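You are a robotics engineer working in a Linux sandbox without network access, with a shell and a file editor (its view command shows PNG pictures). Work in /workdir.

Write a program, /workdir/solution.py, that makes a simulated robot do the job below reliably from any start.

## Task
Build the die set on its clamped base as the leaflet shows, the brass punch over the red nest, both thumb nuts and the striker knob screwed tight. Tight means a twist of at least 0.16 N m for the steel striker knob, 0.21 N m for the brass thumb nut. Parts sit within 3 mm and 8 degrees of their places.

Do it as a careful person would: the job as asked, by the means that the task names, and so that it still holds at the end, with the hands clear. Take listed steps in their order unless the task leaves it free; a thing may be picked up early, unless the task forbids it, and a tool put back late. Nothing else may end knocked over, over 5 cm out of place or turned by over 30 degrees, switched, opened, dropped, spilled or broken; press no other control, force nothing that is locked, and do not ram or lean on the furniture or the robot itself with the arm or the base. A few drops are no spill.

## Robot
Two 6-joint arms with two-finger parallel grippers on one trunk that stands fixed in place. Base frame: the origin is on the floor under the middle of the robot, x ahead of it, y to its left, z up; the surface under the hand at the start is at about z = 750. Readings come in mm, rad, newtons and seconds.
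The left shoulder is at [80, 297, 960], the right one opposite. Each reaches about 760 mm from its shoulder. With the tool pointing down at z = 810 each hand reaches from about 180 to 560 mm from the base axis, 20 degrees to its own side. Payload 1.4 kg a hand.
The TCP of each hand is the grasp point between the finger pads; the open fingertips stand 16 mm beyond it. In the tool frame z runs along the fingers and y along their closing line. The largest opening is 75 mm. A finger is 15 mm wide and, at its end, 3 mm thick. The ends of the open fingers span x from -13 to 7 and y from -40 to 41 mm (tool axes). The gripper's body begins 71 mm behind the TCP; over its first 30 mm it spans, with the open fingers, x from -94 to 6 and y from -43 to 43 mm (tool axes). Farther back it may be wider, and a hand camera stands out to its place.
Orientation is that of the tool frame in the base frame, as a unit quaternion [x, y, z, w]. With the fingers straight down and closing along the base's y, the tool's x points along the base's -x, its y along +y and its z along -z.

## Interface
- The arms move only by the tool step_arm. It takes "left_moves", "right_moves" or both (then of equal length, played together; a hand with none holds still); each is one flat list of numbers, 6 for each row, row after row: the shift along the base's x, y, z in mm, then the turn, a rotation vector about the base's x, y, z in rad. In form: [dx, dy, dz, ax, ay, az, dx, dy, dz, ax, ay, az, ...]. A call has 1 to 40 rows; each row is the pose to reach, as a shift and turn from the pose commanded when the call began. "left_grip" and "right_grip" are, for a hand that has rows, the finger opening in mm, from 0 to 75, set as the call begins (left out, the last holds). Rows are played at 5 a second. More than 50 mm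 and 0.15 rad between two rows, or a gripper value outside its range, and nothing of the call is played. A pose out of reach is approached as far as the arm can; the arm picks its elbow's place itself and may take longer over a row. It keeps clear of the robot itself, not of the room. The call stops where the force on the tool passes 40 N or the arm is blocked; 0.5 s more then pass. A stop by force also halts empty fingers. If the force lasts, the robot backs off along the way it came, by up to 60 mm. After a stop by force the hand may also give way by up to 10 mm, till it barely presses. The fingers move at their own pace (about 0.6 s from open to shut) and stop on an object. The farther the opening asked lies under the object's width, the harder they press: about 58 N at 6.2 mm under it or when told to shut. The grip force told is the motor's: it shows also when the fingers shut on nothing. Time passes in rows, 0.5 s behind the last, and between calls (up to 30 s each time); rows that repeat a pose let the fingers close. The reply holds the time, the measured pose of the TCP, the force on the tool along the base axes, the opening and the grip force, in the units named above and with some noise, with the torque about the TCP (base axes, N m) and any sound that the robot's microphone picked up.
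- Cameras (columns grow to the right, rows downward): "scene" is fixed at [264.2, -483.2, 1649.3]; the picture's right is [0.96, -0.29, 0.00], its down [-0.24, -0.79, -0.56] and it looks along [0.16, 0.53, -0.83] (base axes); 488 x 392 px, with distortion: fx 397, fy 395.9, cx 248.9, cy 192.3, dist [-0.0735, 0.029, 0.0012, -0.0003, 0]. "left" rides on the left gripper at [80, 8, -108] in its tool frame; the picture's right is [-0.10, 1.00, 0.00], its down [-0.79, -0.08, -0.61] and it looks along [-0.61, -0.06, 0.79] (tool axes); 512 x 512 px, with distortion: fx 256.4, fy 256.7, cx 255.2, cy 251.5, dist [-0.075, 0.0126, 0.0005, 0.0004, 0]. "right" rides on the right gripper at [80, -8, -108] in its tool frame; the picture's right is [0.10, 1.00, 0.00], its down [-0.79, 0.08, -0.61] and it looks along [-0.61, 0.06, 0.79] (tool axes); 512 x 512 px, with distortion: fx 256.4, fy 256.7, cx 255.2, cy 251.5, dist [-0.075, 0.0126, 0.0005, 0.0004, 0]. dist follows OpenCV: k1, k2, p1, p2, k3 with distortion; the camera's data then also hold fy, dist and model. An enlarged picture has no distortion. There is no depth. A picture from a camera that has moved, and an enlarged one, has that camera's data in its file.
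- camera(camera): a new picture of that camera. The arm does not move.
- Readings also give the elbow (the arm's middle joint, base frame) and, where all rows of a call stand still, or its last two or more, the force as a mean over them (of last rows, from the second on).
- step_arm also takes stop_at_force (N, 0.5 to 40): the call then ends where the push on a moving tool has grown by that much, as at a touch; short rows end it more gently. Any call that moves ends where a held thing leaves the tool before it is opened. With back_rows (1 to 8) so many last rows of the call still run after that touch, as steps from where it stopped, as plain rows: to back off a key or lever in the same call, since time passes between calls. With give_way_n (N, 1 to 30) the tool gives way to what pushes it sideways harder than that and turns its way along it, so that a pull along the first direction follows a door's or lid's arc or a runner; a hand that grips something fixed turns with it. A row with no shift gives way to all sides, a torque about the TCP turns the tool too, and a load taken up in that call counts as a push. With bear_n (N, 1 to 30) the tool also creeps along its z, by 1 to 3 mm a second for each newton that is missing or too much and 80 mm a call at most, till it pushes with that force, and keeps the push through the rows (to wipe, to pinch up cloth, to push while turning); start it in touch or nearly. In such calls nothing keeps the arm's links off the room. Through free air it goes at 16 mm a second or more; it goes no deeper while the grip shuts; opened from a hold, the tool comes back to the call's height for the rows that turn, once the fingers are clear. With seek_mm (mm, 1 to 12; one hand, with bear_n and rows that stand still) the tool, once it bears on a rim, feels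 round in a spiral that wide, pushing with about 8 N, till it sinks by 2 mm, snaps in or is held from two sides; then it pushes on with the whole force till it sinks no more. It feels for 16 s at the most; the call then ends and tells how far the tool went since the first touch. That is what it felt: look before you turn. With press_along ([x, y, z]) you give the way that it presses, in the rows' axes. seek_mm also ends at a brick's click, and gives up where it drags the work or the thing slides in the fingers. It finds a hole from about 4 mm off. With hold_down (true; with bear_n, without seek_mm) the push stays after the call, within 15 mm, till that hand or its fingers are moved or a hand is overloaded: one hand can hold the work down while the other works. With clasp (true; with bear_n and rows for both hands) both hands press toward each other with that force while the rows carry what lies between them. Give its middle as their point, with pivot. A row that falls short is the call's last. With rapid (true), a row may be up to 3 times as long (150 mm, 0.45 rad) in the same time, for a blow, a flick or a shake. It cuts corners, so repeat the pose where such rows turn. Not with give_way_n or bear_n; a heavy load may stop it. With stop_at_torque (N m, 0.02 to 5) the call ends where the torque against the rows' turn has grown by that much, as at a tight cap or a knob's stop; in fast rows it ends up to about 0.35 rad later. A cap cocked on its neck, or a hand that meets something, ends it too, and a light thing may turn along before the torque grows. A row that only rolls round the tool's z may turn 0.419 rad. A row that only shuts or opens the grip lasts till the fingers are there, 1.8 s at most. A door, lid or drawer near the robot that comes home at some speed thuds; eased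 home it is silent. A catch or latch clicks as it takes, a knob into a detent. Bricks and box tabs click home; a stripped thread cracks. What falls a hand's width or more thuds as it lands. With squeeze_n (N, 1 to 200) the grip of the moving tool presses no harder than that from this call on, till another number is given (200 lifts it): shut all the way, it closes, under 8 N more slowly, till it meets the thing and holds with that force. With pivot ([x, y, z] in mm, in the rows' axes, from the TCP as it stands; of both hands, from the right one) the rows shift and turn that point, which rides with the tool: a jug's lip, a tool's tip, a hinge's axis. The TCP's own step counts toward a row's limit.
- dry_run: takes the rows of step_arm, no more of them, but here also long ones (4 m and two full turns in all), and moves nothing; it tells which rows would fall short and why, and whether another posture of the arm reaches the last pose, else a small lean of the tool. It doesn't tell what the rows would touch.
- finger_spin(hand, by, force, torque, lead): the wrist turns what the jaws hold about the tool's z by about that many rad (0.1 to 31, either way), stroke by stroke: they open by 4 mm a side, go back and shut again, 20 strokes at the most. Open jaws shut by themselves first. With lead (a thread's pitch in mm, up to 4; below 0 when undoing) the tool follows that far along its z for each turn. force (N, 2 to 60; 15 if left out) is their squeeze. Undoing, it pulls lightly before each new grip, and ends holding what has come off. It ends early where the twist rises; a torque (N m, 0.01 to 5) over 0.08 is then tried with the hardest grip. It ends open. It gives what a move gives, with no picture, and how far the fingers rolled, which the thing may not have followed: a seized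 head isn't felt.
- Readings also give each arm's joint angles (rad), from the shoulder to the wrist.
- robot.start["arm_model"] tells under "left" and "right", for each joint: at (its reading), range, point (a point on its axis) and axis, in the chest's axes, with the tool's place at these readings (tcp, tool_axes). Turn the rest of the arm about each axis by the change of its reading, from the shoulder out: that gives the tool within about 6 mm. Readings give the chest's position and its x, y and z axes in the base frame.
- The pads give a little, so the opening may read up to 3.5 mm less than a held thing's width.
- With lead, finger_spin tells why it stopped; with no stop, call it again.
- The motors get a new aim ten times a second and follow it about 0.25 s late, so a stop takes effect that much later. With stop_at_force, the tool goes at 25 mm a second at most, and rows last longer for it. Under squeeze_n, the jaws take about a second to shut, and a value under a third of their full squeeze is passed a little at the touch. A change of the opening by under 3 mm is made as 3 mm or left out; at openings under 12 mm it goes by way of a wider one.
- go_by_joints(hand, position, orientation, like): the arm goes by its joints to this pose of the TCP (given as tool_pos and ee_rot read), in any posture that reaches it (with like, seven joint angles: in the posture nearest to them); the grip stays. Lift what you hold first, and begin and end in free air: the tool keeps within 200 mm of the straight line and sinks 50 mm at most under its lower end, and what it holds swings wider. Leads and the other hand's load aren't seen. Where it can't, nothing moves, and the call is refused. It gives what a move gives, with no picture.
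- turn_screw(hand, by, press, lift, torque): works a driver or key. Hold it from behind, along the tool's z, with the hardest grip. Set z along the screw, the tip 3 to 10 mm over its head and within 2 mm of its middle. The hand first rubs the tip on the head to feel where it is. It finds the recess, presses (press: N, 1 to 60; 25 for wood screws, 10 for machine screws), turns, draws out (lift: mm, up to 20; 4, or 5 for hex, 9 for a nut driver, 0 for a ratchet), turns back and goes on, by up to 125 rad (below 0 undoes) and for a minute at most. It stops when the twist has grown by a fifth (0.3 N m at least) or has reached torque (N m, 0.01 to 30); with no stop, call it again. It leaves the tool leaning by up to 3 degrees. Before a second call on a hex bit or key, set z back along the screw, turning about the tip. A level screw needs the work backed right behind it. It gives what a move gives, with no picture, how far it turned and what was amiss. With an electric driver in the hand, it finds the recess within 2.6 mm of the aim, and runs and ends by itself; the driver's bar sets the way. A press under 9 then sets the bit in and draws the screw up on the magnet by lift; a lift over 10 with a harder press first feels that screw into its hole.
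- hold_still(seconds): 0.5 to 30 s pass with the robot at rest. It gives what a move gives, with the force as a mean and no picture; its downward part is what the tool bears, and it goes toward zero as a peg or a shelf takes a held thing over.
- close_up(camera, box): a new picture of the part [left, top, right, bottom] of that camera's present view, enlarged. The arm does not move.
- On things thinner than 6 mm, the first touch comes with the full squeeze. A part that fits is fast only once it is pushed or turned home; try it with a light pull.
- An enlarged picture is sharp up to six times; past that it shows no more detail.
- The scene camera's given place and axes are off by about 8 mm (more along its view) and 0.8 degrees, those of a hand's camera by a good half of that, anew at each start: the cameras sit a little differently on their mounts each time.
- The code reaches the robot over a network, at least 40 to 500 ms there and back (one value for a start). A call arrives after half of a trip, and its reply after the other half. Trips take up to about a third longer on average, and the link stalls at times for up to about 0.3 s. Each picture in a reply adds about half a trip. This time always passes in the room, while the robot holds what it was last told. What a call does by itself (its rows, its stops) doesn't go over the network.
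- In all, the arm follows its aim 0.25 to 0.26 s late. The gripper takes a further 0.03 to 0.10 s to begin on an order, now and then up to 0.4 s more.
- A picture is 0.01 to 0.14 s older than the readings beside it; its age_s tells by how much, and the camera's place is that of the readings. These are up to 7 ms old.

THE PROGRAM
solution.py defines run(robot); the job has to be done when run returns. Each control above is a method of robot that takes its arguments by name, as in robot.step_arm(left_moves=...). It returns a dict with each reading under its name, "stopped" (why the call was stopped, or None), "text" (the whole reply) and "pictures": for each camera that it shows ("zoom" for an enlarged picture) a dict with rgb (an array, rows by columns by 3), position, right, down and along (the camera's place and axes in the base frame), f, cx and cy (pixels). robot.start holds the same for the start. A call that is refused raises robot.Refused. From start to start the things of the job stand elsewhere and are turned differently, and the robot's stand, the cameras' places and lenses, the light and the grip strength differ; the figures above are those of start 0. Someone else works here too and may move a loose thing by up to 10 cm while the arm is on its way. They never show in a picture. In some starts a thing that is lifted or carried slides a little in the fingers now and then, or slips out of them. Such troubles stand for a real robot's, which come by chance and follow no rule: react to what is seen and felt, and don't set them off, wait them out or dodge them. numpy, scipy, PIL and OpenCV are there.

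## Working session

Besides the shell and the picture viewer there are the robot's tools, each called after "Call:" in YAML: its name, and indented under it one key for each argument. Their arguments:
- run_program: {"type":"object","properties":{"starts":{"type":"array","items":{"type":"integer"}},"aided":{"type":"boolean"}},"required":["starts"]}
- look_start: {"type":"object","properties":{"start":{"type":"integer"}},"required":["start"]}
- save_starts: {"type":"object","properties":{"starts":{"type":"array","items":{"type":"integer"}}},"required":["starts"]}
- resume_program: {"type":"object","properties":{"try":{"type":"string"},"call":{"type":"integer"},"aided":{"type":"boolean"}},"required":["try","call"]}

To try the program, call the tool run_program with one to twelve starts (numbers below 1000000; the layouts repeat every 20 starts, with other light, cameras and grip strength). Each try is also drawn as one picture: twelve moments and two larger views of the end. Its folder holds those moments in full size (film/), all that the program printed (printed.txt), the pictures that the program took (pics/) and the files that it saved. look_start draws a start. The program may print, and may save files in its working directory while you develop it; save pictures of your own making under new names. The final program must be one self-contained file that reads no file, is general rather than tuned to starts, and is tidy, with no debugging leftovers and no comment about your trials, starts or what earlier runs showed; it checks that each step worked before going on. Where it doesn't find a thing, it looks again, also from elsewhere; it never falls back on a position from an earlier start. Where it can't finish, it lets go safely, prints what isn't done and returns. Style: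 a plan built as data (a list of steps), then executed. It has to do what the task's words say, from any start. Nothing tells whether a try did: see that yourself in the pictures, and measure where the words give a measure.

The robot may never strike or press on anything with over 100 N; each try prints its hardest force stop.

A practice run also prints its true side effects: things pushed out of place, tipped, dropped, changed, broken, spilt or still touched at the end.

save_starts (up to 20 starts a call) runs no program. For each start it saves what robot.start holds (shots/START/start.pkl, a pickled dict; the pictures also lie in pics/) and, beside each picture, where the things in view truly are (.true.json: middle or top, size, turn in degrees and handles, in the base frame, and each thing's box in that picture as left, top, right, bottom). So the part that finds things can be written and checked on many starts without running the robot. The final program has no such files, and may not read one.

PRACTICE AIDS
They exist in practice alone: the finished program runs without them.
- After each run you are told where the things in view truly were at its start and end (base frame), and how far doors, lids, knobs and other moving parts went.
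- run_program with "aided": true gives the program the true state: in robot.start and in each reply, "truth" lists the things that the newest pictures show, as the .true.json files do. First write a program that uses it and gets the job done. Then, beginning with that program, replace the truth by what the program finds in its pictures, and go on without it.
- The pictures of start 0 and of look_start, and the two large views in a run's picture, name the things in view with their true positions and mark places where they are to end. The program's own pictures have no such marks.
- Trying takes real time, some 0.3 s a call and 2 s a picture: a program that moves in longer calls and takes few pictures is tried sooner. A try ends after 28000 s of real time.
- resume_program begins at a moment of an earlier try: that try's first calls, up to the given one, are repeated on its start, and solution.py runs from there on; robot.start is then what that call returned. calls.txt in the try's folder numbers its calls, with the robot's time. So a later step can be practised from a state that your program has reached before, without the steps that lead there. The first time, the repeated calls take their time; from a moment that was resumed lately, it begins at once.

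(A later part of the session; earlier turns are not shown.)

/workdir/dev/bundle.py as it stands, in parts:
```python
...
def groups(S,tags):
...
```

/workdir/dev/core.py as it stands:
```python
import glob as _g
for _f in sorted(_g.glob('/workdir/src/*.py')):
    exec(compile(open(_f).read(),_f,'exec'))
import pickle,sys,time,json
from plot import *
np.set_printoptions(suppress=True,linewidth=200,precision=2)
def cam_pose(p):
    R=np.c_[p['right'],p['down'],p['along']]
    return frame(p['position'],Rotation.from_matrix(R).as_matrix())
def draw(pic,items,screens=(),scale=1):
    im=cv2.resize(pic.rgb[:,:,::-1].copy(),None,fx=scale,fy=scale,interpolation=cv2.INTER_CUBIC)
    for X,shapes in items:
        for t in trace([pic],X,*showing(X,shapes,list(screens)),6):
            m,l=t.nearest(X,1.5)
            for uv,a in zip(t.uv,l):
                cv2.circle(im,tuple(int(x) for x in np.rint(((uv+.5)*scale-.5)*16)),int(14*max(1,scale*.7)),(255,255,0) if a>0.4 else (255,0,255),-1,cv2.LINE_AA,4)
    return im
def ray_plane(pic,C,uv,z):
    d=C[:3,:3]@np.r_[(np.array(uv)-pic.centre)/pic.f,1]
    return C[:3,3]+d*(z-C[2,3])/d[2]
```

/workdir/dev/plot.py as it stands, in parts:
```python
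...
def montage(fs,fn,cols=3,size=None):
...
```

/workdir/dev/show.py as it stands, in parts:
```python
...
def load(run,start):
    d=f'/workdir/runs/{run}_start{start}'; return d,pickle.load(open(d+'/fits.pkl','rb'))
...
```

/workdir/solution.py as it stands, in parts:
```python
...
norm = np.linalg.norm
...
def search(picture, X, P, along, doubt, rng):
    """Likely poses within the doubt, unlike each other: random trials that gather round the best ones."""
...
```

Call:
run_program:
  starts: [200,201,202,203,204,205,206,207,208,209,210,211]

```text
start 200: the program ran to its end; ended at 1880 s after 757 calls; force stops 0; side effects: none; picture: runs/032_start200/film.png
truly, at the start (base frame, mm): silver punch plate middle [475.0, -261.0, 772.0], turned -61.0 degrees; green backing plate middle [550.0, -220.0, 771.0], turned -61.0 degrees; red nest middle [406.0, 130.0, 771.0], turned -64.0 degrees; yellow die spring middle [469.0, 287.0, 789.0], turned -64.0 degrees; bronze bush middle [517.0, 181.0, 774.0], turned -64.0 degrees; brass punch middle [619.0, -8.0, 775.0], turned -85.0 degrees; blue nest middle [358.0, 232.0, 771.0], turned -64.0 degrees; yellow die spring middle [494.0, 235.0, 789.0], turned -64.0 degrees; bronze bush middle [463.0, 155.0, 774.0], turned -64.0 degrees; black punch middle [610.0, 101.0, 775.0], turned -85.0 degrees; steel striker knob middle [614.0, 46.0, 789.0], turned -85.0 degrees; brass thumb nut middle [413.0, 260.0, 766.0], turned -64.0 degrees; brass thumb nut middle [438.0, 208.0, 766.0], turned -64.0 degrees; wooden peg board middle [436.0, 207.0, 763.0], turned -64.0 degrees; steel weight middle [460.0, 434.0, 759.0], turned -90.0 degrees; gold collar middle [520.0, 434.0, 758.0], turned -90.0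 degrees
truly, at the end (base frame, mm): silver punch plate middle [484.0, 10.0, 842.0], turned 90.0 degrees; green backing plate middle [484.0, 10.0, 863.0], turned 90.0 degrees; red nest middle [484.0, 33.0, 772.0], turned -41.0 degrees; yellow die spring middle [484.0, 74.0, 798.0], turned -151.0 degrees; bronze bush middle [484.0, -54.0, 843.0], turned -110.0 degrees; brass punch middle [484.0, 34.0, 839.0], turned -91.0 degrees; blue nest middle [484.0, -14.0, 772.0], turned -99.0 degrees; yellow die spring middle [484.0, -55.0, 798.0], turned -110.0 degrees; bronze bush middle [484.0, 74.0, 843.0], turned -130.0 degrees; black punch middle [484.0, -13.0, 839.0], turned -90.0 degrees; steel striker knob middle [484.0, 10.0, 874.0], turned -80.0 degrees; brass thumb nut middle [484.0, -54.0, 876.0], turned -96.0 degrees; brass thumb nut middle [484.0, 74.0, 876.0], turned -34.0 degrees; steel weight middle [460.0, 434.0, 759.0], turned -90.0 degrees; wooden peg board middle [436.0, 207.0, 763.0], turned -64.0 degrees; steel weight middle [460.0, 490.0, 759.0], turned -90.0 degrees
The die set is built.

start 201: the program ran to its end; ended at 1484 s after 712 calls; force stops 0; side effects: none; picture: runs/032_start201/film.png
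truly, at the start (base frame, mm): silver punch plate middle [442.0, -250.0, 772.0], turned -105.0 degrees; green backing plate middle [524.0, -272.0, 771.0], turned -105.0 degrees; red nest middle [349.0, 220.0, 771.0], turned -103.0 degrees; yellow die spring middle [495.0, 304.0, 789.0], turned -103.0 degrees; bronze bush middle [468.0, 191.0, 774.0], turned -103.0 degrees; brass punch middle [585.0, -16.0, 775.0], turned -83.0 degrees; blue nest middle [374.0, 329.0, 771.0], turned -103.0 degrees; yellow die spring middle [482.0, 247.0, 789.0], turned -103.0 degrees; bronze bush middle [409.0, 204.0, 774.0], turned -103.0 degrees; black punch middle [572.0, 93.0, 775.0], turned -83.0 degrees; steel striker knob middle [579.0, 38.0, 789.0], turned -83.0 degrees; brass thumb nut middle [435.0, 317.0, 766.0], turned -103.0 degrees; brass thumb nut middle [422.0, 261.0, 766.0], turned -103.0 degrees; plate rest middle [486.0, -262.0, 758.0], turned -105.0 degrees; wooden peg board middle [420.0, 261.0, 763.0], turned -103.0 degrees; punch block middle [579.0, 38.0, 767.0], turned -83.0 degrees
truly, at the end (base frame, mm): silver punch plate middle [484.0, 10.0, 842.0], turned -89.0 degrees; green backing plate middle [484.0, 10.0, 863.0], turned -90.0 degrees; red nest middle [484.0, 33.0, 772.0], turned -101.0 degrees; yellow die spring middle [484.0, 74.0, 798.0], turned -174.0 degrees; bronze bush middle [484.0, -54.0, 843.0], turned -136.0 degrees; brass punch middle [484.0, 33.0, 839.0], turned -141.0 degrees; blue nest middle [485.0, -13.0, 772.0], turned -171.0 degrees; yellow die spring middle [484.0, -55.0, 798.0], turned 179.0 degrees; bronze bush middle [484.0, 74.0, 843.0], turned -168.0 degrees; black punch middle [485.0, -13.0, 839.0], turned -158.0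 degrees; steel striker knob middle [579.0, 38.0, 789.0], turned -83.0 degrees; brass thumb nut middle [484.0, -54.0, 876.0], turned -129.0 degrees; brass thumb nut middle [484.0, 74.0, 876.0], turned -86.0 degrees; wooden peg board middle [420.0, 261.0, 763.0], turned -103.0 degrees; steel weight middle [460.0, 434.0, 759.0], turned -90.0 degrees; plate rest middle [486.0, -262.0, 758.0], turned -105.0 degrees
second thumb nut tight: the second nut doesn't come tight on its seat
second thumb nut tight: the second nut doesn't come tight on its seat
second thumb nut tight: the second nut doesn't come tight on its seat
second thumb nut tight: the second nut doesn't come tight on its seat
Not done: second thumb nut tight; striker knob in the green plate; striker knob tight

start 202: the program ran to its end; ended at 2061 s after 749 calls; force stops 0; side effects: none; picture: runs/032_start202/film.png
truly, at the start (base frame, mm): silver punch plate middle [484.0, -225.0, 772.0], turned -105.0 degrees; green backing plate middle [566.0, -247.0, 771.0], turned -105.0 degrees; red nest middle [375.0, 193.0, 771.0], turned -82.0 degrees; yellow die spring middle [481.0, 324.0, 789.0], turned -82.0 degrees; bronze bush middle [496.0, 209.0, 774.0], turned -82.0 degrees; brass punch middle [608.0, 69.0, 775.0], turned -78.0 degrees; blue nest middle [359.0, 304.0, 771.0], turned -82.0 degrees; yellow die spring middle [490.0, 266.0, 789.0], turned -82.0 degrees; bronze bush middle [437.0, 200.0, 774.0], turned -82.0 degrees; black punch middle [587.0, 176.0, 775.0], turned -78.0 degrees; steel striker knob middle [597.0, 122.0, 789.0], turned -78.0 degrees; brass thumb nut middle [420.0, 315.0, 766.0], turned -82.0 degrees; brass thumb nut middle [428.0, 257.0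, 766.0], turned -82.0 degrees; plate rest middle [527.0, -237.0, 758.0], turned -105.0 degrees; wooden peg board middle [426.0, 257.0, 763.0], turned -82.0 degrees; steel weight middle [460.0, 434.0, 759.0], turned -90.0 degrees
truly, at the end (base frame, mm): silver punch plate middle [484.0, 9.0, 842.0], turned -90.0 degrees; green backing plate middle [484.0, 9.0, 863.0], turned -90.0 degrees; red nest middle [484.0, 33.0, 772.0], turned 41.0 degrees; yellow die spring middle [484.0, 74.0, 798.0], turned -102.0 degrees; bronze bush middle [484.0, -54.0, 843.0], turned -110.0 degrees; brass punch middle [484.0, 32.0, 839.0], turned -69.0 degrees; blue nest middle [484.0, -13.0, 772.0], turned -140.0 degrees; yellow die spring middle [485.0, -54.0, 798.0], turned -90.0 degrees; bronze bush middle [484.0, 74.0, 843.0], turned -132.0 degrees; black punch middle [485.0, -14.0, 839.0], turned -80.0 degrees; steel striker knob middle [484.0, 9.0, 874.0], turned -90.0 degrees; brass thumb nut middle [484.0, -54.0, 876.0], turned -93.0 degrees; brass thumb nut middle [484.0, 74.0, 876.0], turned -34.0 degrees; wooden peg board middle [426.0, 257.0, 763.0], turned -82.0 degrees; steel weight middle [460.0, 434.0, 759.0], turned -90.0 degrees; steel weight middle [460.0, 490.0, 759.0], turned -90.0 degrees
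The die set is built.

start 203: the program ran to its end; ended at 1836 s after 750 calls; force stops 0; side effects: none; picture: runs/032_start203/film.png
truly, at the start (base frame, mm): silver punch plate middle [356.0, -241.0, 772.0], turned -58.0 degrees; green backing plate middle [428.0, -195.0, 771.0], turned -58.0 degrees; red nest middle [438.0, 165.0, 771.0], turned -62.0 degrees; yellow die spring middle [495.0, 323.0, 789.0], turned -62.0 degrees; bronze bush middle [547.0, 220.0, 774.0], turned -62.0 degrees; brass punch middle [665.0, -65.0, 775.0], turned -67.0 degrees; blue nest middle [386.0, 264.0, 771.0], turned -62.0 degrees; yellow die spring middle [522.0, 272.0, 789.0], turned -62.0 degrees; bronze bush middle [494.0, 192.0, 774.0], turned -62.0 degrees; black punch middle [621.0, 36.0, 775.0], turned -67.0 degrees; steel striker knob middle [643.0, -15.0, 789.0], turned -67.0 degrees; brass thumb nut middle [440.0, 294.0, 766.0], turned -62.0 degrees; brass thumb nut middle [467.0, 243.0, 766.0], turned -62.0 degrees; plate rest middle [394.0, -217.0, 758.0], turned -58.0 degrees; steel weight middle [460.0, 490.0, 759.0], turned -90.0 degrees; steel weight middle [460.0, 546.0, 759.0], turned -90.0 degrees
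truly, at the end (base frame, mm): silver punch plate middle [484.0, 9.0, 842.0], turned 90.0 degrees; green backing plate middle [484.0, 10.0, 863.0], turned 90.0 degrees; red nest middle [484.0, 33.0, 772.0], turned -102.0 degrees; yellow die spring middle [484.0, 74.0, 798.0], turned -73.0 degrees; bronze bush middle [484.0, -54.0, 843.0], turned -78.0 degrees; brass punch middle [484.0, 33.0, 839.0], turned -110.0 degrees; blue nest middle [485.0, -13.0, 772.0], turned -81.0 degrees; yellow die spring middle [484.0, -54.0, 798.0], turned -94.0 degrees; bronze bush middle [484.0, 74.0, 843.0], turned -100.0 degrees; black punch middle [484.0, -13.0, 839.0], turned -119.0 degrees; steel striker knob middle [484.0, 10.0, 874.0], turned -89.0 degrees; brass thumb nut middle [484.0, -54.0, 876.0], turned -70.0 degrees; brass thumb nut middle [484.0, 74.0, 876.0], turned -22.0 degrees; plate rest middle [394.0, -217.0, 758.0], turned -58.0 degrees; steel weight middle [460.0, 434.0, 759.0], turned -90.0 degrees; wooden peg board middle [465.0, 242.0, 763.0], turned -62.0 degrees
The die set is built.

start 204: the program ran to its end; ended at 1826 s after 800 calls; force stops 0; side effects: none; picture: runs/032_start204/film.png
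truly, at the start (base frame, mm): silver punch plate middle [395.0, -223.0, 772.0], turned -101.0 degrees; green backing plate middle [478.0, -239.0, 771.0], turned -101.0 degrees; red nest middle [373.0, 212.0, 771.0], turned -110.0 degrees; yellow die spring middle [529.0, 276.0, 789.0], turned -110.0 degrees; bronze bush middle [487.0, 168.0, 774.0], turned -110.0 degrees; brass punch middle [608.0, 3.0, 775.0], turned -94.0 degrees; blue nest middle [412.0, 318.0, 771.0], turned -110.0 degrees; yellow die spring middle [509.0, 222.0, 789.0], turned -110.0 degrees; bronze bush middle [430.0, 189.0, 774.0], turned -110.0 degrees; black punch middle [615.0, 113.0, 775.0], turned -94.0 degrees; steel striker knob middle [612.0, 58.0, 789.0], turned -94.0 degrees; brass thumb nut middle [471.0, 298.0, 766.0], turned -110.0 degrees; brass thumb nut middle [450.0, 244.0, 766.0], turned -110.0 degrees; plate rest middle [439.0, -231.0, 758.0], turned -101.0 degrees; wooden peg board middle [449.0, 244.0, 763.0], turned -110.0 degrees; steel weight middle [460.0, 434.0, 759.0], turned -90.0 degrees
truly, at the end (base frame, mm): silver punch plate middle [484.0, 11.0, 842.0], turned -90.0 degrees; green backing plate middle [484.0, 11.0, 863.0], turned -90.0 degrees; red nest middle [484.0, 33.0, 772.0], turned -20.0 degrees; yellow die spring middle [484.0, 74.0, 798.0], turned -158.0 degrees; bronze bush middle [484.0, -54.0, 843.0], turned -133.0 degrees; blue nest middle [484.0, -13.0, 772.0], turned -142.0 degrees; yellow die spring middle [483.0, -54.0, 798.0], turned -139.0 degrees; bronze bush middle [484.0, 74.0, 843.0], turned 167.0 degrees; black punch middle [484.0, -12.0, 839.0], turned -178.0 degrees; steel striker knob middle [484.0, 11.0, 874.0], turned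 -50.0 degrees; brass thumb nut middle [484.0, -54.0, 876.0], turned -156.0 degrees; brass thumb nut middle [484.0, 74.0, 876.0], turned -107.0 degrees; steel weight middle [460.0, 434.0, 759.0], turned -90.0 degrees; wooden peg board middle [449.0, 244.0, 763.0], turned -110.0 degrees; plate rest middle [439.0, -231.0, 758.0], turned -101.0 degrees; steel weight middle [460.0, 490.0, 759.0], turned -90.0 degrees
green plate on the posts: the green plate isn't in its place
The die set is built.

start 205: the program ran to its end; ended at 1767 s after 820 calls; force stops 0; side effects: none; picture: runs/032_start205/film.png
truly, at the start (base frame, mm): silver punch plate middle [482.0, -190.0, 772.0], turned -95.0 degrees; green backing plate middle [567.0, -197.0, 771.0], turned -95.0 degrees; red nest middle [385.0, 231.0, 771.0], turned -99.0 degrees; yellow die spring middle [525.0, 325.0, 789.0], turned -99.0 degrees; bronze bush middle [506.0, 211.0, 774.0], turned -99.0 degrees; brass punch middle [647.0, -56.0, 775.0], turned -74.0 degrees; blue nest middle [402.0, 342.0, 771.0], turned -99.0 degrees; yellow die spring middle [516.0, 268.0, 789.0], turned -99.0 degrees; bronze bush middle [446.0, 220.0, 774.0], turned -99.0 degrees; black punch middle [617.0, 49.0, 775.0], turned -74.0 degrees; steel striker knob middle [632.0, -3.0, 789.0], turned -74.0 degrees; brass thumb nut middle [464.0, 334.0, 766.0], turned -99.0 degrees; brass thumb nut middle [455.0, 277.0, 766.0], turned -99.0 degrees; plate rest middle [527.0, -194.0, 758.0], turned -95.0 degrees; wooden peg board middle [453.0, 277.0, 763.0], turned -99.0 degrees; steel weight middle [460.0, 434.0, 759.0], turned -90.0 degrees
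truly, at the end (base frame, mm): silver punch plate middle [484.0, 10.0, 842.0], turned -90.0 degrees; green backing plate middle [484.0, 10.0, 863.0], turned -90.0 degrees; red nest middle [484.0, 33.0, 772.0], turned 12.0 degrees; yellow die spring middle [484.0, 74.0, 798.0], turned -90.0 degrees; bronze bush middle [484.0, -54.0, 843.0], turned -100.0 degrees; brass punch middle [484.0, 33.0, 839.0], turned -130.0 degrees; blue nest middle [485.0, -13.0, 772.0], turned -100.0 degrees; yellow die spring middle [484.0, -55.0, 798.0], turned -120.0 degrees; bronze bush middle [484.0, 74.0, 843.0], turned -111.0 degrees; steel striker knob middle [484.0, 10.0, 874.0], turned -110.0 degrees; brass thumb nut middle [484.0, -54.0, 876.0], turned -114.0 degrees; brass thumb nut middle [484.0, 74.0, 876.0], turned -68.0 degrees; steel weight middle [460.0, 434.0, 759.0], turned -90.0 degrees; wooden peg board middle [453.0, 277.0, 763.0], turned -99.0 degrees; steel weight middle [460.0, 490.0, 759.0], turned -90.0 degrees; gold collar middle [520.0, 434.0, 758.0], turned -90.0 degrees
The die set is built.

start 206: the program ran to its end; ended at 1738 s after 737 calls; force stops 0; side effects: none; picture: runs/032_start206/film.png
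truly, at the start (base frame, mm): silver punch plate middle [403.0, -181.0, 772.0], turned -116.0 degrees; green backing plate middle [480.0, -218.0, 771.0], turned -116.0 degrees; red nest middle [379.0, 182.0, 771.0], turned -83.0 degrees; yellow die spring middle [487.0, 311.0, 789.0], turned -83.0 degrees; bronze bush middle [500.0, 196.0, 774.0], turned -83.0 degrees; brass punch middle [598.0, -134.0, 775.0], turned -101.0 degrees; blue nest middle [365.0, 293.0, 771.0], turned -83.0 degrees; yellow die spring middle [495.0, 254.0, 789.0], turned -83.0 degrees; bronze bush middle [441.0, 188.0, 774.0], turned -83.0 degrees; black punch middle [618.0, -26.0, 775.0], turned -101.0 degrees; steel striker knob middle [608.0, -80.0, 789.0], turned -101.0 degrees; brass thumb nut middle [426.0, 303.0, 766.0], turned -83.0 degrees; brass thumb nut middle [433.0, 246.0, 766.0], turned -83.0 degrees; plate rest middle [444.0, -200.0, 758.0], turned -116.0 degrees; wooden peg board middle [431.0, 245.0, 763.0], turned -83.0 degrees; punch block middle [608.0, -80.0, 767.0], turned -101.0 degrees
truly, at the end (base frame, mm): silver punch plate middle [485.0, 10.0, 842.0], turned -90.0 degrees; green backing plate middle [484.0, 9.0, 863.0], turned -90.0 degrees; red nest middle [485.0, 33.0, 772.0], turned 40.0 degrees; yellow die spring middle [484.0, 74.0, 798.0], turned -80.0 degrees; bronze bush middle [484.0, -54.0, 843.0], turned -79.0 degrees; brass punch middle [484.0, 33.0, 839.0], turned -140.0 degrees; blue nest middle [484.0, -12.0, 772.0], turned -110.0 degrees; yellow die spring middle [484.0, -54.0, 798.0], turned -51.0 degrees; bronze bush middle [484.0, 74.0, 843.0], turned -100.0 degrees; black punch middle [485.0, -13.0, 839.0], turned -169.0 degrees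; steel striker knob middle [484.0, 9.0, 874.0], turned -40.0 degrees; brass thumb nut middle [484.0, -54.0, 876.0], turned -54.0 degrees; brass thumb nut middle [484.0, 74.0, 876.0], turned -23.0 degrees; wooden peg board middle [431.0, 245.0, 763.0], turned -83.0 degrees; steel weight middle [460.0, 434.0, 759.0], turned -90.0 degrees; plate rest middle [444.0, -200.0, 758.0], turned -116.0 degrees
The die set is built.

start 207: the program ran to its end; ended at 1873 s after 762 calls; force stops 0; side effects: none; picture: runs/032_start207/film.png
truly, at the start (base frame, mm): silver punch plate middle [495.0, -230.0, 772.0], turned -126.0 degrees; green backing plate middle [563.0, -280.0, 771.0], turned -126.0 degrees; red nest middle [459.0, 169.0, 771.0], turned -69.0 degrees; yellow die spring middle [534.0, 320.0, 789.0], turned -69.0 degrees; bronze bush middle [574.0, 211.0, 774.0], turned -69.0 degrees; brass punch middle [592.0, -26.0, 775.0], turned -79.0 degrees; blue nest middle [419.0, 274.0, 771.0], turned -69.0 degrees; yellow die spring middle [555.0, 266.0, 789.0], turned -69.0 degrees; bronze bush middle [518.0, 189.0, 774.0], turned -69.0 degrees; black punch middle [570.0, 81.0, 775.0], turned -79.0 degrees; steel striker knob middle [581.0, 28.0, 789.0], turned -79.0 degrees; brass thumb nut middle [476.0, 298.0, 766.0], turned -69.0 degrees; brass thumb nut middle [497.0, 244.0, 766.0], turned -69.0 degrees; plate rest middle [531.0, -256.0, 758.0], turned -126.0 degrees; wooden peg board middle [495.0, 243.0, 763.0], turned -69.0 degrees; steel weight middle [460.0, 434.0, 759.0], turned -90.0 degrees
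truly, at the end (base frame, mm): silver punch plate middle [484.0, 11.0, 842.0], turned -90.0 degrees; green backing plate middle [484.0, 11.0, 863.0], turned -90.0 degrees; red nest middle [484.0, 33.0, 772.0], turned -101.0 degrees; yellow die spring middle [484.0, 74.0, 798.0], turned -151.0 degrees; bronze bush middle [484.0, -54.0, 843.0], turned -139.0 degrees; brass punch middle [484.0, 34.0, 839.0], turned -130.0 degrees; blue nest middle [484.0, -13.0, 772.0], turned -160.0 degrees; yellow die spring middle [484.0, -54.0, 798.0], turned -150.0 degrees; bronze bush middle [484.0, 74.0, 843.0], turned -161.0 degrees; black punch middle [484.0, -12.0, 839.0], turned -130.0 degrees; steel striker knob middle [484.0, 11.0, 874.0], turned -49.0 degrees; brass thumb nut middle [484.0, -54.0, 876.0], turned -150.0 degrees; brass thumb nut middle [484.0, 74.0, 876.0], turned -86.0 degrees; steel weight middle [460.0, 434.0, 759.0], turned -90.0 degrees; steel weight middle [460.0, 490.0, 759.0], turned -90.0 degrees; wooden peg board middle [495.0, 243.0, 763.0], turned -69.0 degrees
The die set is built.

start 208: the program ran to its end; ended at 1830 s after 765 calls; force stops 0; side effects: none; picture: runs/032_start208/film.png
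truly, at the start (base frame, mm): silver punch plate middle [489.0, -196.0, 772.0], turned -88.0 degrees; green backing plate middle [574.0, -193.0, 771.0], turned -88.0 degrees; red nest middle [369.0, 204.0, 771.0], turned -107.0 degrees; yellow die spring middle [521.0, 277.0, 789.0], turned -107.0 degrees; bronze bush middle [485.0, 166.0, 774.0], turned -107.0 degrees; brass punch middle [665.0, -51.0, 775.0], turned -61.0 degrees; blue nest middle [402.0, 311.0, 771.0], turned -107.0 degrees; yellow die spring middle [504.0, 221.0, 789.0], turned -107.0 degrees; bronze bush middle [428.0, 184.0, 774.0], turned -107.0 degrees; black punch middle [612.0, 45.0, 775.0], turned -61.0 degrees; steel striker knob middle [639.0, -3.0, 789.0], turned -61.0 degrees; brass thumb nut middle [462.0, 295.0, 766.0], turned -107.0 degrees; brass thumb nut middle [445.0, 239.0, 766.0], turned -107.0 degrees; plate rest middle [534.0, -194.0, 758.0], turned -88.0 degrees; wooden peg board middle [443.0, 240.0, 763.0], turned -107.0 degrees; steel weight middle [460.0, 434.0, 759.0], turned -90.0 degrees
truly, at the end (base frame, mm): silver punch plate middle [484.0, 10.0, 842.0], turned -90.0 degrees; green backing plate middle [484.0, 10.0, 863.0], turned -90.0 degrees; red nest middle [484.0, 33.0, 772.0], turned -20.0 degrees; yellow die spring middle [484.0, 74.0, 798.0], turned -170.0 degrees; bronze bush middle [484.0, -54.0, 843.0], turned -118.0 degrees; brass punch middle [484.0, 33.0, 839.0], turned -110.0 degrees; blue nest middle [484.0, -13.0, 772.0], turned 153.0 degrees; yellow die spring middle [484.0, -54.0, 798.0], turned -139.0 degrees; bronze bush middle [484.0, 74.0, 843.0], turned -179.0 degrees; black punch middle [484.0, -14.0, 839.0], turned -110.0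 degrees; steel striker knob middle [484.0, 10.0, 874.0], turned -3.0 degrees; brass thumb nut middle [484.0, -54.0, 876.0], turned -143.0 degrees; brass thumb nut middle [484.0, 74.0, 876.0], turned -93.0 degrees; wooden peg board middle [443.0, 240.0, 763.0], turned -107.0 degrees; steel weight middle [460.0, 434.0, 759.0], turned -90.0 degrees; steel weight middle [460.0, 490.0, 759.0], turned -90.0 degrees
blue nest in the pocket by the blue dot: the blue nest isn't where it was
The die set is built.

start 209: the program ran to its end; ended at 1665 s after 744 calls; force stops 0; side effects: none; picture: runs/032_start209/film.png
truly, at the start (base frame, mm): silver punch plate middle [339.0, -248.0, 772.0], turned -107.0 degrees; green backing plate middle [421.0, -273.0, 771.0], turned -107.0 degrees; red nest middle [418.0, 206.0, 771.0], turned -118.0 degrees; yellow die spring middle [581.0, 248.0, 789.0], turned -118.0 degrees; bronze bush middle [525.0, 147.0, 774.0], turned -118.0 degrees; brass punch middle [573.0, -155.0, 775.0], turned -93.0 degrees; blue nest middle [471.0, 305.0, 771.0], turned -118.0 degrees; yellow die spring middle [554.0, 197.0, 789.0], turned -118.0 degrees; bronze bush middle [472.0, 175.0, 774.0], turned -118.0 degrees; black punch middle [579.0, -45.0, 775.0], turned -93.0 degrees; steel striker knob middle [576.0, -100.0, 789.0], turned -93.0 degrees; brass thumb nut middle [527.0, 278.0, 766.0], turned -118.0 degrees; brass thumb nut middle [499.0, 226.0, 766.0], turned -118.0 degrees; plate rest middle [383.0, -261.0, 758.0], turned -107.0 degrees; steel weight middle [460.0, 490.0, 759.0], turned -90.0 degrees; steel weight middle [460.0, 434.0, 759.0], turned -90.0 degrees
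truly, at the end (base frame, mm): silver punch plate middle [484.0, 10.0, 842.0], turned -90.0 degrees; green backing plate middle [484.0, 10.0, 863.0], turned -90.0 degrees; red nest middle [485.0, 33.0, 772.0], turned -41.0 degrees; yellow die spring middle [484.0, 74.0, 798.0], turned -160.0 degrees; bronze bush middle [484.0, -54.0, 843.0], turned -150.0 degrees; brass punch middle [484.0, 33.0, 839.0], turned -158.0 degrees; blue nest middle [484.0, -13.0, 772.0], turned 161.0 degrees; yellow die spring middle [485.0, -54.0, 798.0], turned -149.0 degrees; bronze bush middle [484.0, 74.0, 843.0], turned -159.0 degrees; black punch middle [483.0, -13.0, 839.0], turned -150.0 degrees; steel striker knob middle [484.0, 10.0, 874.0], turned -41.0 degrees; brass thumb nut middle [484.0, -54.0, 876.0], turned -126.0 degrees; brass thumb nut middle [484.0, 74.0, 876.0], turned -85.0 degrees; plate rest middle [383.0, -261.0, 758.0], turned -107.0 degrees; steel weight middle [460.0, 434.0, 759.0], turned -90.0 degrees; steel weight middle [460.0, 490.0, 759.0], turned -90.0 degrees
The die set is built.

start 210: the program ran to its end; ended at 1806 s after 775 calls; force stops 0; side effects: none; picture: runs/032_start210/film.png
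truly, at the start (base frame, mm): silver punch plate middle [479.0, -294.0, 772.0], turned -56.0 degrees; green backing plate middle [549.0, -246.0, 771.0], turned -56.0 degrees; red nest middle [398.0, 216.0, 771.0], turned -102.0 degrees; yellow die spring middle [542.0, 303.0, 789.0], turned -102.0 degrees; bronze bush middle [517.0, 190.0, 774.0], turned -102.0 degrees; brass punch middle [665.0, -68.0, 775.0], turned -59.0 degrees; blue nest middle [420.0, 326.0, 771.0], turned -102.0 degrees; yellow die spring middle [530.0, 246.0, 789.0], turned -102.0 degrees; bronze bush middle [458.0, 202.0, 774.0], turned -102.0 degrees; black punch middle [609.0, 26.0, 775.0], turned -59.0 degrees; steel striker knob middle [637.0, -21.0, 789.0], turned -59.0 degrees; brass thumb nut middle [481.0, 315.0, 766.0], turned -102.0 degrees; brass thumb nut middle [470.0, 258.0, 766.0], turned -102.0 degrees; plate rest middle [516.0, -269.0, 758.0], turned -56.0 degrees; steel weight middle [460.0, 490.0, 759.0], turned -90.0 degrees; steel weight middle [460.0, 546.0, 759.0], turned -90.0 degrees
truly, at the end (base frame, mm): silver punch plate middle [485.0, 10.0, 842.0], turned 90.0 degrees; green backing plate middle [484.0, 10.0, 863.0], turned 90.0 degrees; red nest middle [484.0, 33.0, 772.0], turned 11.0 degrees; yellow die spring middle [484.0, 74.0, 798.0], turned -121.0 degrees; bronze bush middle [484.0, -54.0, 843.0], turned -130.0 degrees; brass punch middle [484.0, 33.0, 839.0], turned -99.0 degrees; blue nest middle [484.0, -13.0, 772.0], turned -150.0 degrees; yellow die spring middle [484.0, -54.0, 798.0], turned -101.0 degrees; bronze bush middle [484.0, 74.0, 843.0], turned -138.0 degrees; black punch middle [484.0, -13.0, 839.0], turned -100.0 degrees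; steel striker knob middle [484.0, 10.0, 874.0], turned -80.0 degrees; brass thumb nut middle [484.0, -54.0, 876.0], turned -111.0 degrees; brass thumb nut middle [484.0, 74.0, 876.0], turned -65.0 degrees; steel weight middle [460.0, 434.0, 759.0], turned -90.0 degrees; wooden peg board middle [468.0, 259.0, 763.0], turned -102.0 degrees; steel weight middle [460.0, 490.0, 759.0], turned -90.0 degrees
The die set is built.

start 211: the program ran to its end; ended at 2206 s after 831 calls; force stops 0; side effects: none; picture: runs/032_start211/film.png
truly, at the start (base frame, mm): silver punch plate middle [406.0, -270.0, 772.0], turned -88.0 degrees; green backing plate middle [491.0, -268.0, 771.0], turned -88.0 degrees; red nest middle [407.0, 229.0, 771.0], turned -105.0 degrees; yellow die spring middle [556.0, 307.0, 789.0], turned -105.0 degrees; bronze bush middle [524.0, 196.0, 774.0], turned -105.0 degrees; brass punch middle [605.0, -70.0, 775.0], turned -125.0 degrees; blue nest middle [435.0, 337.0, 771.0], turned -105.0 degrees; yellow die spring middle [541.0, 251.0, 789.0], turned -105.0 degrees; bronze bush middle [466.0, 211.0, 774.0], turned -105.0 degrees; black punch middle [668.0, 20.0, 775.0], turned -125.0 degrees; steel striker knob middle [637.0, -25.0, 789.0], turned -125.0 degrees; brass thumb nut middle [496.0, 323.0, 766.0], turned -105.0 degrees; brass thumb nut middle [481.0, 267.0, 766.0], turned -105.0 degrees; plate rest middle [451.0, -269.0, 758.0], turned -88.0 degrees; steel weight middle [460.0, 490.0, 759.0], turned -90.0 degrees; steel weight middle [460.0, 546.0, 759.0], turned -90.0 degrees
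truly, at the end (base frame, mm): silver punch plate middle [484.0, 11.0, 842.0], turned -90.0 degrees; green backing plate middle [484.0, 10.0, 863.0], turned -90.0 degrees; red nest middle [484.0, 33.0, 772.0], turned -71.0 degrees; yellow die spring middle [484.0, 74.0, 798.0], turned -128.0 degrees; bronze bush middle [484.0, -54.0, 843.0], turned -121.0 degrees; brass punch middle [484.0, 34.0, 839.0], turned -175.0 degrees; blue nest middle [484.0, -13.0, 772.0], turned -146.0 degrees; yellow die spring middle [484.0, -54.0, 798.0], turned -139.0 degrees; bronze bush middle [484.0, 74.0, 843.0], turned -148.0 degrees; black punch middle [485.0, -12.0, 839.0], turned 170.0 degrees; steel striker knob middle [484.0, 10.0, 874.0], turned -148.0 degrees; brass thumb nut middle [484.0, -54.0, 876.0], turned -128.0 degrees; brass thumb nut middle [484.0, 74.0, 876.0], turned -75.0 degrees; plate rest middle [451.0, -269.0, 758.0], turned -88.0 degrees; steel weight middle [460.0, 434.0, 759.0], turned -90.0 degrees; wooden peg board middle [479.0, 268.0, 763.0], turned -105.0 degrees
blue nest in the pocket by the blue dot: the blue nest isn't where it was
The die set is built.
```

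```bash
cd /workdir; ls runs/032_start201; ls runs/032_start201/pics | wc -l; sed -n '600,712p' runs/032_start201/calls.txt | cut -c1-150
```

```text
calls.txt
film
film.png
pics
printed.txt
solution.py
352
600 1241.4 s step_arm
601 1248.6 s step_arm
602 1249.8 s step_arm
603 1261.8 s step_arm
604 1263.2 s step_arm
605 1270.3 s step_arm
606 1271.7 s step_arm
607 1281.3 s step_arm
608 1282.7 s step_arm
609 1289.9 s step_arm
610 1291.1 s step_arm
611 1301.1 s step_arm
612 1302.3 s step_arm
613 1309.5 s step_arm
614 1310.7 s step_arm
615 1318.9 s step_arm
616 1320.3 s step_arm
617 1327.5 s step_arm
618 1327.6 s close_up
619 1329.3 s step_arm
620 1330.7 s step_arm
621 1337.3 s step_arm
622 1339.2 s step_arm
623 1346.3 s step_arm
624 1347.7 s step_arm
625 1354.8 s step_arm
626 1356.2 s step_arm
627 1360.2 s step_arm
628 1361.2 s step_arm
629 1362.7 s step_arm
630 1364.1 s step_arm
631 1365.3 s step_arm
632 1366.2 s step_arm
633 1369.5 s step_arm
634 1370.4 s step_arm
635 1372.2 s step_arm
636 1374.4 s step_arm
637 1374.5 s close_up
638 1374.8 s close_up
639 1377.2 s step_arm
640 1378.6 s step_arm
641 1380.2 s step_arm
642 1380.3 s close_up
643 1380.6 s close_up
644 1382.1 s step_arm
645 1384.1 s step_arm
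646 1388.1 s step_arm
647 1388.1 s close_up
648 1389.7 s step_arm
649 1390.9 s step_arm
650 1392.5 s step_arm
651 1393.9 s step_arm
652 1395.1 s step_arm
653 1396.0 s step_arm
654 1397.7 s step_arm
655 1399.1 s step_arm
656 1400.3 s step_arm
657 1401.5 s step_arm
658 1404.6 s step_arm
659 1405.6 s step_arm
660 1407.4 s step_arm
661 1409.6 s step_arm
662 1409.6 s close_up
663 1409.9 s close_up
664 1412.2 s step_arm
665 1414.0 s step_arm
666 1414.1 s close_up
667 1414.4 s close_up
668 1415.9 s step_arm
669 1417.9 s step_arm
670 1421.9 s step_arm
671 1422.0 s close_up
672 1423.3 s step_arm
673 1424.5 s step_arm
674 1426.5 s step_arm
675 1427.9 s step_arm
676 1429.1 s step_arm
677 1430.1 s step_arm
678 1431.4 s step_arm
679 1432.6 s step_arm
680 1433.8 s step_arm
681 1434.8 s step_arm
682 1437.9 s step_arm
683 1439.3 s step_arm
684 1441.1 s step_arm
685 1443.3 s step_arm
686 1443.4 s close_up
687 1443.7 s close_up
688 1446.1 s step_arm
689 1447.7 s step_arm
690 1447.8 s close_up
691 1448.0 s close_up
692 1449.6 s step_arm
693 1451.5 s step_arm
694 1455.7 s step_arm
695 1455.7 s close_up
696 1457.5 s step_arm
697 1458.9 s step_arm
698 1460.7 s step_arm
699 1462.5 s step_arm
700 1463.7 s step_arm
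701 1464.7 s step_arm
702 1465.9 s step_arm
703 1467.3 s step_arm
704 1468.6 s step_arm
705 1469.6 s step_arm
706 1473.5 s step_arm
707 1474.8 s step_arm
708 1476.6 s step_arm
709 1478.8 s step_arm
710 1478.9 s close_up
711 1479.2 s close_up
712 1483.9 s step_arm
```

```bash
cd /workdir && cat dev/sol_dev.py && cp dev/sol_dev.py solution.py; grep -h "measured" runs/02[2678]*/log.txt | awk '{print}' | python3 -c "
import sys,re,collections,numpy as np
D=collections.defaultdict(list)
for l in sys.stdin:
    m=re.search(r'measured (.*?) \[([-\d.]+), ([-\d.]+), ([-\d.]+)\]',l)
    if m: D[m[1].replace('first ','').replace('second ','')].append([float(x) for x in m.groups()[1:]])
for k,v in D.items():
    v=np.array(v); 
    if k in('nut','knob'): v=v[v[:,2]<4]
    print(k,len(v),'mean',v.mean(0).round(2),'sd',v.std(0).round(2),'z range',v[:,2].min(),v[:,2].max(),'max norm',np.linalg.norm(v,axis=1).max().round(1))
"
```

```text
import os, sys
os.environ['OMP_NUM_THREADS']=os.environ['OPENBLAS_NUM_THREADS']='1'
sys.path.insert(0,'/workdir/dev')
import dbg
def run(robot): dbg.run(robot)
red nest 27 mean [-0.09  0.13  0.49] sd [0.26 0.17 0.32] z range -0.9 0.9 max norm 1.2
blue nest 27 mean [0.06 0.17 0.69] sd [0.16 0.16 0.19] z range 0.1 1.0 max norm 1.0
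spring 50 mean [-0.21 -0.11  1.03] sd [0.17 0.1  0.35] z range 0.5 1.7 max norm 1.8
bush 50 mean [-0.14 -0.03  0.8 ] sd [0.16 0.13 0.35] z range -0.4 1.4 max norm 1.4
silver plate 25 mean [-0.02  0.02 -0.04] sd [0.08 0.12 0.24] z range -0.7 0.4 max norm 0.8
brass punch 20 mean [-0.08  0.13 -0.5 ] sd [0.21 0.19 0.53] z range -1.5 0.5 max norm 1.5
black punch 18 mean [ 0.12  0.14 -0.6 ] sd [0.18 0.17 0.4 ] z range -1.3 0.2 max norm 1.3
green plate 18 mean [-0.12  0.04 -0.02] sd [0.15 0.1  0.25] z range -0.7 0.4 max norm 0.8
nut 35 mean [-0.04 -0.2   1.11] sd [0.14 0.04 0.22] z range 0.7 1.5 max norm 1.5
knob 15 mean [-0.01 -0.02  0.26] sd [0.02 0.04 0.1 ] z range 0.1 0.4 max norm 0.4
```

Call:
run_program:
  starts: [201,204]
  aided: true

```text
start 201: the program ran to its end; ended at 1906 s after 883 calls; force stops 0; side effects: none; picture: runs/033_start201/film.png
truly, at the start (base frame, mm): silver punch plate middle [442.0, -250.0, 772.0], turned -105.0 degrees; green backing plate middle [524.0, -272.0, 771.0], turned -105.0 degrees; red nest middle [349.0, 220.0, 771.0], turned -103.0 degrees; yellow die spring middle [495.0, 304.0, 789.0], turned -103.0 degrees; bronze bush middle [468.0, 191.0, 774.0], turned -103.0 degrees; brass punch middle [585.0, -16.0, 775.0], turned -83.0 degrees; blue nest middle [374.0, 329.0, 771.0], turned -103.0 degrees; yellow die spring middle [482.0, 247.0, 789.0], turned -103.0 degrees; bronze bush middle [409.0, 204.0, 774.0], turned -103.0 degrees; black punch middle [572.0, 93.0, 775.0], turned -83.0 degrees; steel striker knob middle [579.0, 38.0, 789.0], turned -83.0 degrees; brass thumb nut middle [435.0, 317.0, 766.0], turned -103.0 degrees; brass thumb nut middle [422.0, 261.0, 766.0], turned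 -103.0 degrees; plate rest middle [486.0, -262.0, 758.0], turned -105.0 degrees; wooden peg board middle [420.0, 261.0, 763.0], turned -103.0 degrees; punch block middle [579.0, 38.0, 767.0], turned -83.0 degrees
truly, at the end (base frame, mm): silver punch plate middle [484.0, 10.0, 842.0], turned -90.0 degrees; green backing plate middle [484.0, 10.0, 863.0], turned -89.0 degrees; red nest middle [484.0, 33.0, 772.0], turned 0.0 degrees; yellow die spring middle [483.0, 74.0, 798.0], turned -139.0 degrees; bronze bush middle [484.0, -54.0, 843.0], turned -131.0 degrees; blue nest middle [484.0, -13.0, 772.0], turned 178.0 degrees; yellow die spring middle [484.0, -54.0, 798.0], turned -139.0 degrees; bronze bush middle [484.0, 74.0, 843.0], turned -58.0 degrees; black punch middle [485.0, -13.0, 839.0], turned -156.0 degrees; steel striker knob middle [484.0, 10.0, 874.0], turned -49.0 degrees; brass thumb nut middle [484.0, -54.0, 876.0], turned -109.0 degrees; brass thumb nut middle [484.0, 74.0, 876.0], turned -58.0 degrees; wooden peg board middle [420.0, 261.0, 763.0], turned -103.0 degrees; steel weight middle [460.0, 434.0, 759.0], turned -90.0 degrees; plate rest middle [486.0, -262.0, 758.0], turned -105.0 degrees; steel weight middle [460.0, 490.0, 759.0], turned -90.0 degrees

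start 204: the program ran to its end; ended at 1804 s after 789 calls; force stops 0; side effects: none; picture: runs/033_start204/film.png
truly, at the start (base frame, mm): silver punch plate middle [395.0, -223.0, 772.0], turned -101.0 degrees; green backing plate middle [478.0, -239.0, 771.0], turned -101.0 degrees; red nest middle [373.0, 212.0, 771.0], turned -110.0 degrees; yellow die spring middle [529.0, 276.0, 789.0], turned -110.0 degrees; bronze bush middle [487.0, 168.0, 774.0], turned -110.0 degrees; brass punch middle [608.0, 3.0, 775.0], turned -94.0 degrees; blue nest middle [412.0, 318.0, 771.0], turned -110.0 degrees; yellow die spring middle [509.0, 222.0, 789.0], turned -110.0 degrees; bronze bush middle [430.0, 189.0, 774.0], turned -110.0 degrees; black punch middle [615.0, 113.0, 775.0], turned -94.0 degrees; steel striker knob middle [612.0, 58.0, 789.0], turned -94.0 degrees; brass thumb nut middle [471.0, 298.0, 766.0], turned -110.0 degrees; brass thumb nut middle [450.0, 244.0, 766.0], turned -110.0 degrees; plate rest middle [439.0, -231.0, 758.0], turned -101.0 degrees; wooden peg board middle [449.0, 244.0, 763.0], turned -110.0 degrees; steel weight middle [460.0, 434.0, 759.0], turned -90.0 degrees
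truly, at the end (base frame, mm): silver punch plate middle [485.0, 10.0, 842.0], turned -90.0 degrees; green backing plate middle [484.0, 10.0, 863.0], turned -90.0 degrees; red nest middle [484.0, 33.0, 772.0], turned -30.0 degrees; yellow die spring middle [484.0, 74.0, 798.0], turned -170.0 degrees; bronze bush middle [484.0, -54.0, 843.0], turned -130.0 degrees; blue nest middle [484.0, -12.0, 772.0], turned 171.0 degrees; yellow die spring middle [485.0, -54.0, 798.0], turned -150.0 degrees; bronze bush middle [484.0, 74.0, 843.0], turned 170.0 degrees; black punch middle [485.0, -13.0, 839.0], turned -160.0 degrees; steel striker knob middle [484.0, 10.0, 874.0], turned -53.0 degrees; brass thumb nut middle [484.0, -54.0, 876.0], turned -143.0 degrees; brass thumb nut middle [484.0, 74.0, 876.0], turned -125.0 degrees; steel weight middle [460.0, 434.0, 759.0], turned -90.0 degrees; wooden peg board middle [449.0, 244.0, 763.0], turned -110.0 degrees; plate rest middle [439.0, -231.0, 758.0], turned -101.0 degrees; steel weight middle [460.0, 490.0, 759.0], turned -90.0 degrees
```

```bash
cd /workdir; cp dev/safe2.py solution.py; for s in 201 204; do grep -E "PRINT|measured|TRUTH.*(board|block|rest)" runs/033_start$s/log.txt | cut -c1-90; done; ls runs/032_start201/pics | tail -12; cat runs/032_start201/pics/$(ls runs/032_start201/pics | tail -2 | head -1)
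```

```text
 151  214.6  measured red nest [-0.0, -0.1, 0.2] [([484.0, 33.0, 772.0], 0.0, 0)]
 184  268.8  measured blue nest [0.0, 0.1, 0.9] [([484.0, -13.0, 772.0], 178.0, 0)]
 224  329.6  measured first spring [-0.4, -0.3, 2.1] [([483.0, 74.0, 798.0], -139.0, 0), (
 265  391.1  measured second spring [-0.0, 0.0, 0.8] [([483.0, 74.0, 798.0], -139.0, 0), (
 270  403.0 PRINT first bush on its spring: the first bush isn't where it was
 318  496.6  measured first bush [0.2, -0.1, 1.5] [([468.0, 191.0, 774.0], -103.0, 0), ([4
 357  552.8  measured second bush [0.1, -0.1, 0.6] [([484.0, -54.0, 843.0], -131.0, 0), ([
 398  624.5  measured silver plate [0.0, 0.1, 0.1] [([485.0, 10.0, 842.0], -90.0, 0)]
 429  672.8  measured brass punch [-0.2, 0.2, -0.3] [([485.0, 33.0, 839.0], -141.0, 0)]
 462  730.5  measured black punch [0.1, 0.3, -0.7] [([485.0, -14.0, 839.0], -156.0, 0)]
 508  807.1  measured green plate [-0.2, 0.3, 0.3] [([485.0, 10.0, 863.0], -90.0, 0)]
 543  863.5  measured first nut [-0.2, -0.4, 8.7] [([435.0, 317.0, 766.0], -103.0, 0), ([4
 546  866.4  measured first nut [-0.4, -0.6, 9.0] [([435.0, 317.0, 766.0], -103.0, 0), ([4
 618 1146.5  measured first nut [-0.1, -0.1, 1.3] [([435.0, 317.0, 766.0], -103.0, 0), ([4
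 685 1240.3  measured second nut [-0.4, -0.4, 8.7] [([484.0, -54.0, 883.0], -114.0, 0), ([
 689 1251.4  measured second nut [-0.2, -0.7, 9.1] [([484.0, -54.0, 883.0], -114.0, 0), ([
 765 1549.5  measured second nut [0.1, -0.2, 1.4] [([484.0, -54.0, 876.0], -109.0, 0), ([4
 798 1602.5  measured knob [-0.1, -0.0, 7.7] [([484.0, 10.0, 881.0], -78.0, 0)]
 801 1606.7  measured knob [-0.0, -0.0, 7.6] [([484.0, 10.0, 881.0], -78.0, 0)]
 881 1899.9  measured knob [-0.1, -0.0, -0.2] [([484.0, 10.0, 874.0], -49.0, 0)]
 883 1906.3 PRINT The die set is built.
  68  118.3  measured red nest [-0.1, 0.2, 0.8] [([484.0, 33.0, 772.0], -30.0, 0)]
 101  172.0  measured blue nest [-0.2, 0.1, 0.9] [([484.0, -12.0, 772.0], 171.0, 0)]
 149  244.5  measured first spring [-0.4, -0.0, 1.7] [([484.0, 74.0, 798.0], -170.0, 0), (
 199  318.1  measured second spring [-0.1, 0.0, 0.8] [([484.0, 74.0, 798.0], -170.0, 0), (
 239  378.3  measured first bush [-0.5, -0.2, 1.7] [([487.0, 168.0, 774.0], -110.0, 0), ([
 281  443.4  measured second bush [-0.1, -0.3, 1.2] [([484.0, -54.0, 843.0], -130.0, 0), (
 322  514.8  measured silver plate [0.0, 0.0, 0.0] [([485.0, 10.0, 842.0], -90.0, 0)]
 354  566.8  measured brass punch [-0.1, 0.4, -0.0] [([485.0, 33.0, 839.0], -120.0, 0)]
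 386  617.7  measured black punch [0.0, 0.1, -1.0] [([485.0, -13.0, 839.0], -160.0, 0)]
 426  685.4  measured green plate [-0.2, -0.0, -0.5] [([484.0, 9.0, 863.0], -90.0, 0)]
 436  703.5 PRINT first thumb nut on its post: the first nut isn't where it was
 488  814.5  measured first nut [-0.3, -0.6, 8.5] [([471.0, 298.0, 766.0], -110.0, 0), ([4
 491  817.7  measured first nut [-0.6, -0.8, 8.7] [([471.0, 298.0, 766.0], -110.0, 0), ([4
 563 1094.5  measured first nut [-0.2, -0.2, 1.0] [([471.0, 298.0, 766.0], -110.0, 0), ([4
 597 1148.6  measured second nut [-0.4, -0.1, 8.7] [([484.0, -54.0, 883.0], -149.0, 0), ([
 601 1159.9  measured second nut [-0.3, -0.5, 9.0] [([484.0, -54.0, 883.0], -149.0, 0), ([
 673 1434.4  measured second nut [0.1, -0.3, 1.3] [([484.0, -54.0, 876.0], -143.0, 0), ([4
 705 1487.6  measured knob [-0.1, -0.2, 8.0] [([484.0, 10.0, 881.0], -84.0, 0)]
 708 1492.3  measured knob [-0.1, -0.1, 8.0] [([484.0, 10.0, 881.0], -84.0, 0)]
 788 1798.2  measured knob [-0.0, 0.0, 0.3] [([484.0, 10.0, 874.0], -53.0, 0)]
 789 1803.6 PRINT The die set is built.
750_zoom.json
750_zoom.png
753_zoom.json
753_zoom.png
754_zoom.json
754_zoom.png
758_zoom.json
758_zoom.png
773_zoom.json
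773_zoom.png
774_zoom.json
774_zoom.png
{"position": [386.5, -118.4, 987.3], "right": [-0.5702, 0.821, -0.0307], "down": [0.4337, 0.3325, 0.8374], "along": [0.6977, 0.4643, -0.5456], "f": 1551.0, "cx": 196.0, "cy": 442.2, "age_s": 0.088}
```

```bash
cd /workdir && python3 - <<'E'
import json,glob,re
L=[l.split() for l in open('runs/032_start204/calls.txt') if l[0].isdigit()]
pics=sorted(glob.glob('runs/032_start204/pics/*_zoom.json'),key=lambda f:int(f.split('/')[-1].split('_')[0]))
cu=[l for l in L if l[3]=='close_up']; print(len(cu),len(pics))
for l,p in zip(cu,pics):
    if 385<int(l[0])<490:
        j=json.load(open(p)); print(l[0],l[1],p.split('/')[-1][:3],[round(x) for x in j['position']],round(j['f']))
E
```

```text
191 191
387 623.3 434 [511, 102, 955] 467
388 623.6 435 [511, 102, 955] 1486
393 641.9 440 [453, -360, 913] 384
394 642.2 441 [453, -360, 913] 476
396 644.7 443 [454, -361, 864] 477
400 650.2 447 [454, -362, 885] 498
404 659.0 452 [436, -107, 980] 373
407 664.2 455 [481, -104, 970] 373
415 674.8 463 [483, -106, 958] 373
428 694.0 477 [482, -106, 968] 401
429 694.3 478 [480, -107, 966] 474
434 713.4 483 [492, 123, 968] 462
436 715.5 485 [491, 122, 960] 459
440 721.8 489 [490, 121, 982] 478
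442 725.1 491 [446, 122, 985] 381
445 730.3 495 [495, 117, 975] 380
446 730.6 496 [495, 117, 975] 380
455 743.5 505 [489, 122, 956] 380
467 760.5 517 [488, 124, 974] 415
468 760.8 518 [488, 124, 974] 464
472 771.8 523 [331, 275, 919] 285
473 772.0 524 [331, 275, 919] 1508
475 774.7 526 [330, 274, 868] 1549
479 780.7 530 [330, 271, 889] 1553
482 788.0 533 [361, 34, 996] 357
483 788.1 534 [361, 34, 996] 1447
485 790.4 536 [362, 35, 987] 359
486 790.6 537 [362, 35, 987] 1553
```

```bash
cd /workdir/dev && python3 - <<'E'
from core import *
ims=[cv2.imread('/workdir/runs/032_start204/pics/%s_zoom.png'%k)[::-1,::-1].copy() for k in (463,477,478,483,505,518)]
montage(ims,'/workdir/tmp/m.png',3,500)
E
sed -n '416,436p' ../runs/032_start204/calls.txt | tr '\n' ';'
```

```text
416 676.6 s step_arm;417 677.9 s step_arm;418 679.3 s step_arm;419 680.9 s step_arm;420 682.5 s step_arm;421 684.1 s step_arm;422 685.8 s step_arm;423 687.4 s step_arm;424 689.0 s step_arm;425 690.4 s step_arm;426 691.4 s step_arm;427 693.9 s step_arm;428 694.0 s close_up;429 694.3 s close_up;430 701.1 s step_arm;431 706.2 s step_arm;432 711.2 s step_arm;433 713.2 s step_arm;434 713.4 s close_up;435 715.4 s step_arm;436 715.5 s close_up;
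```

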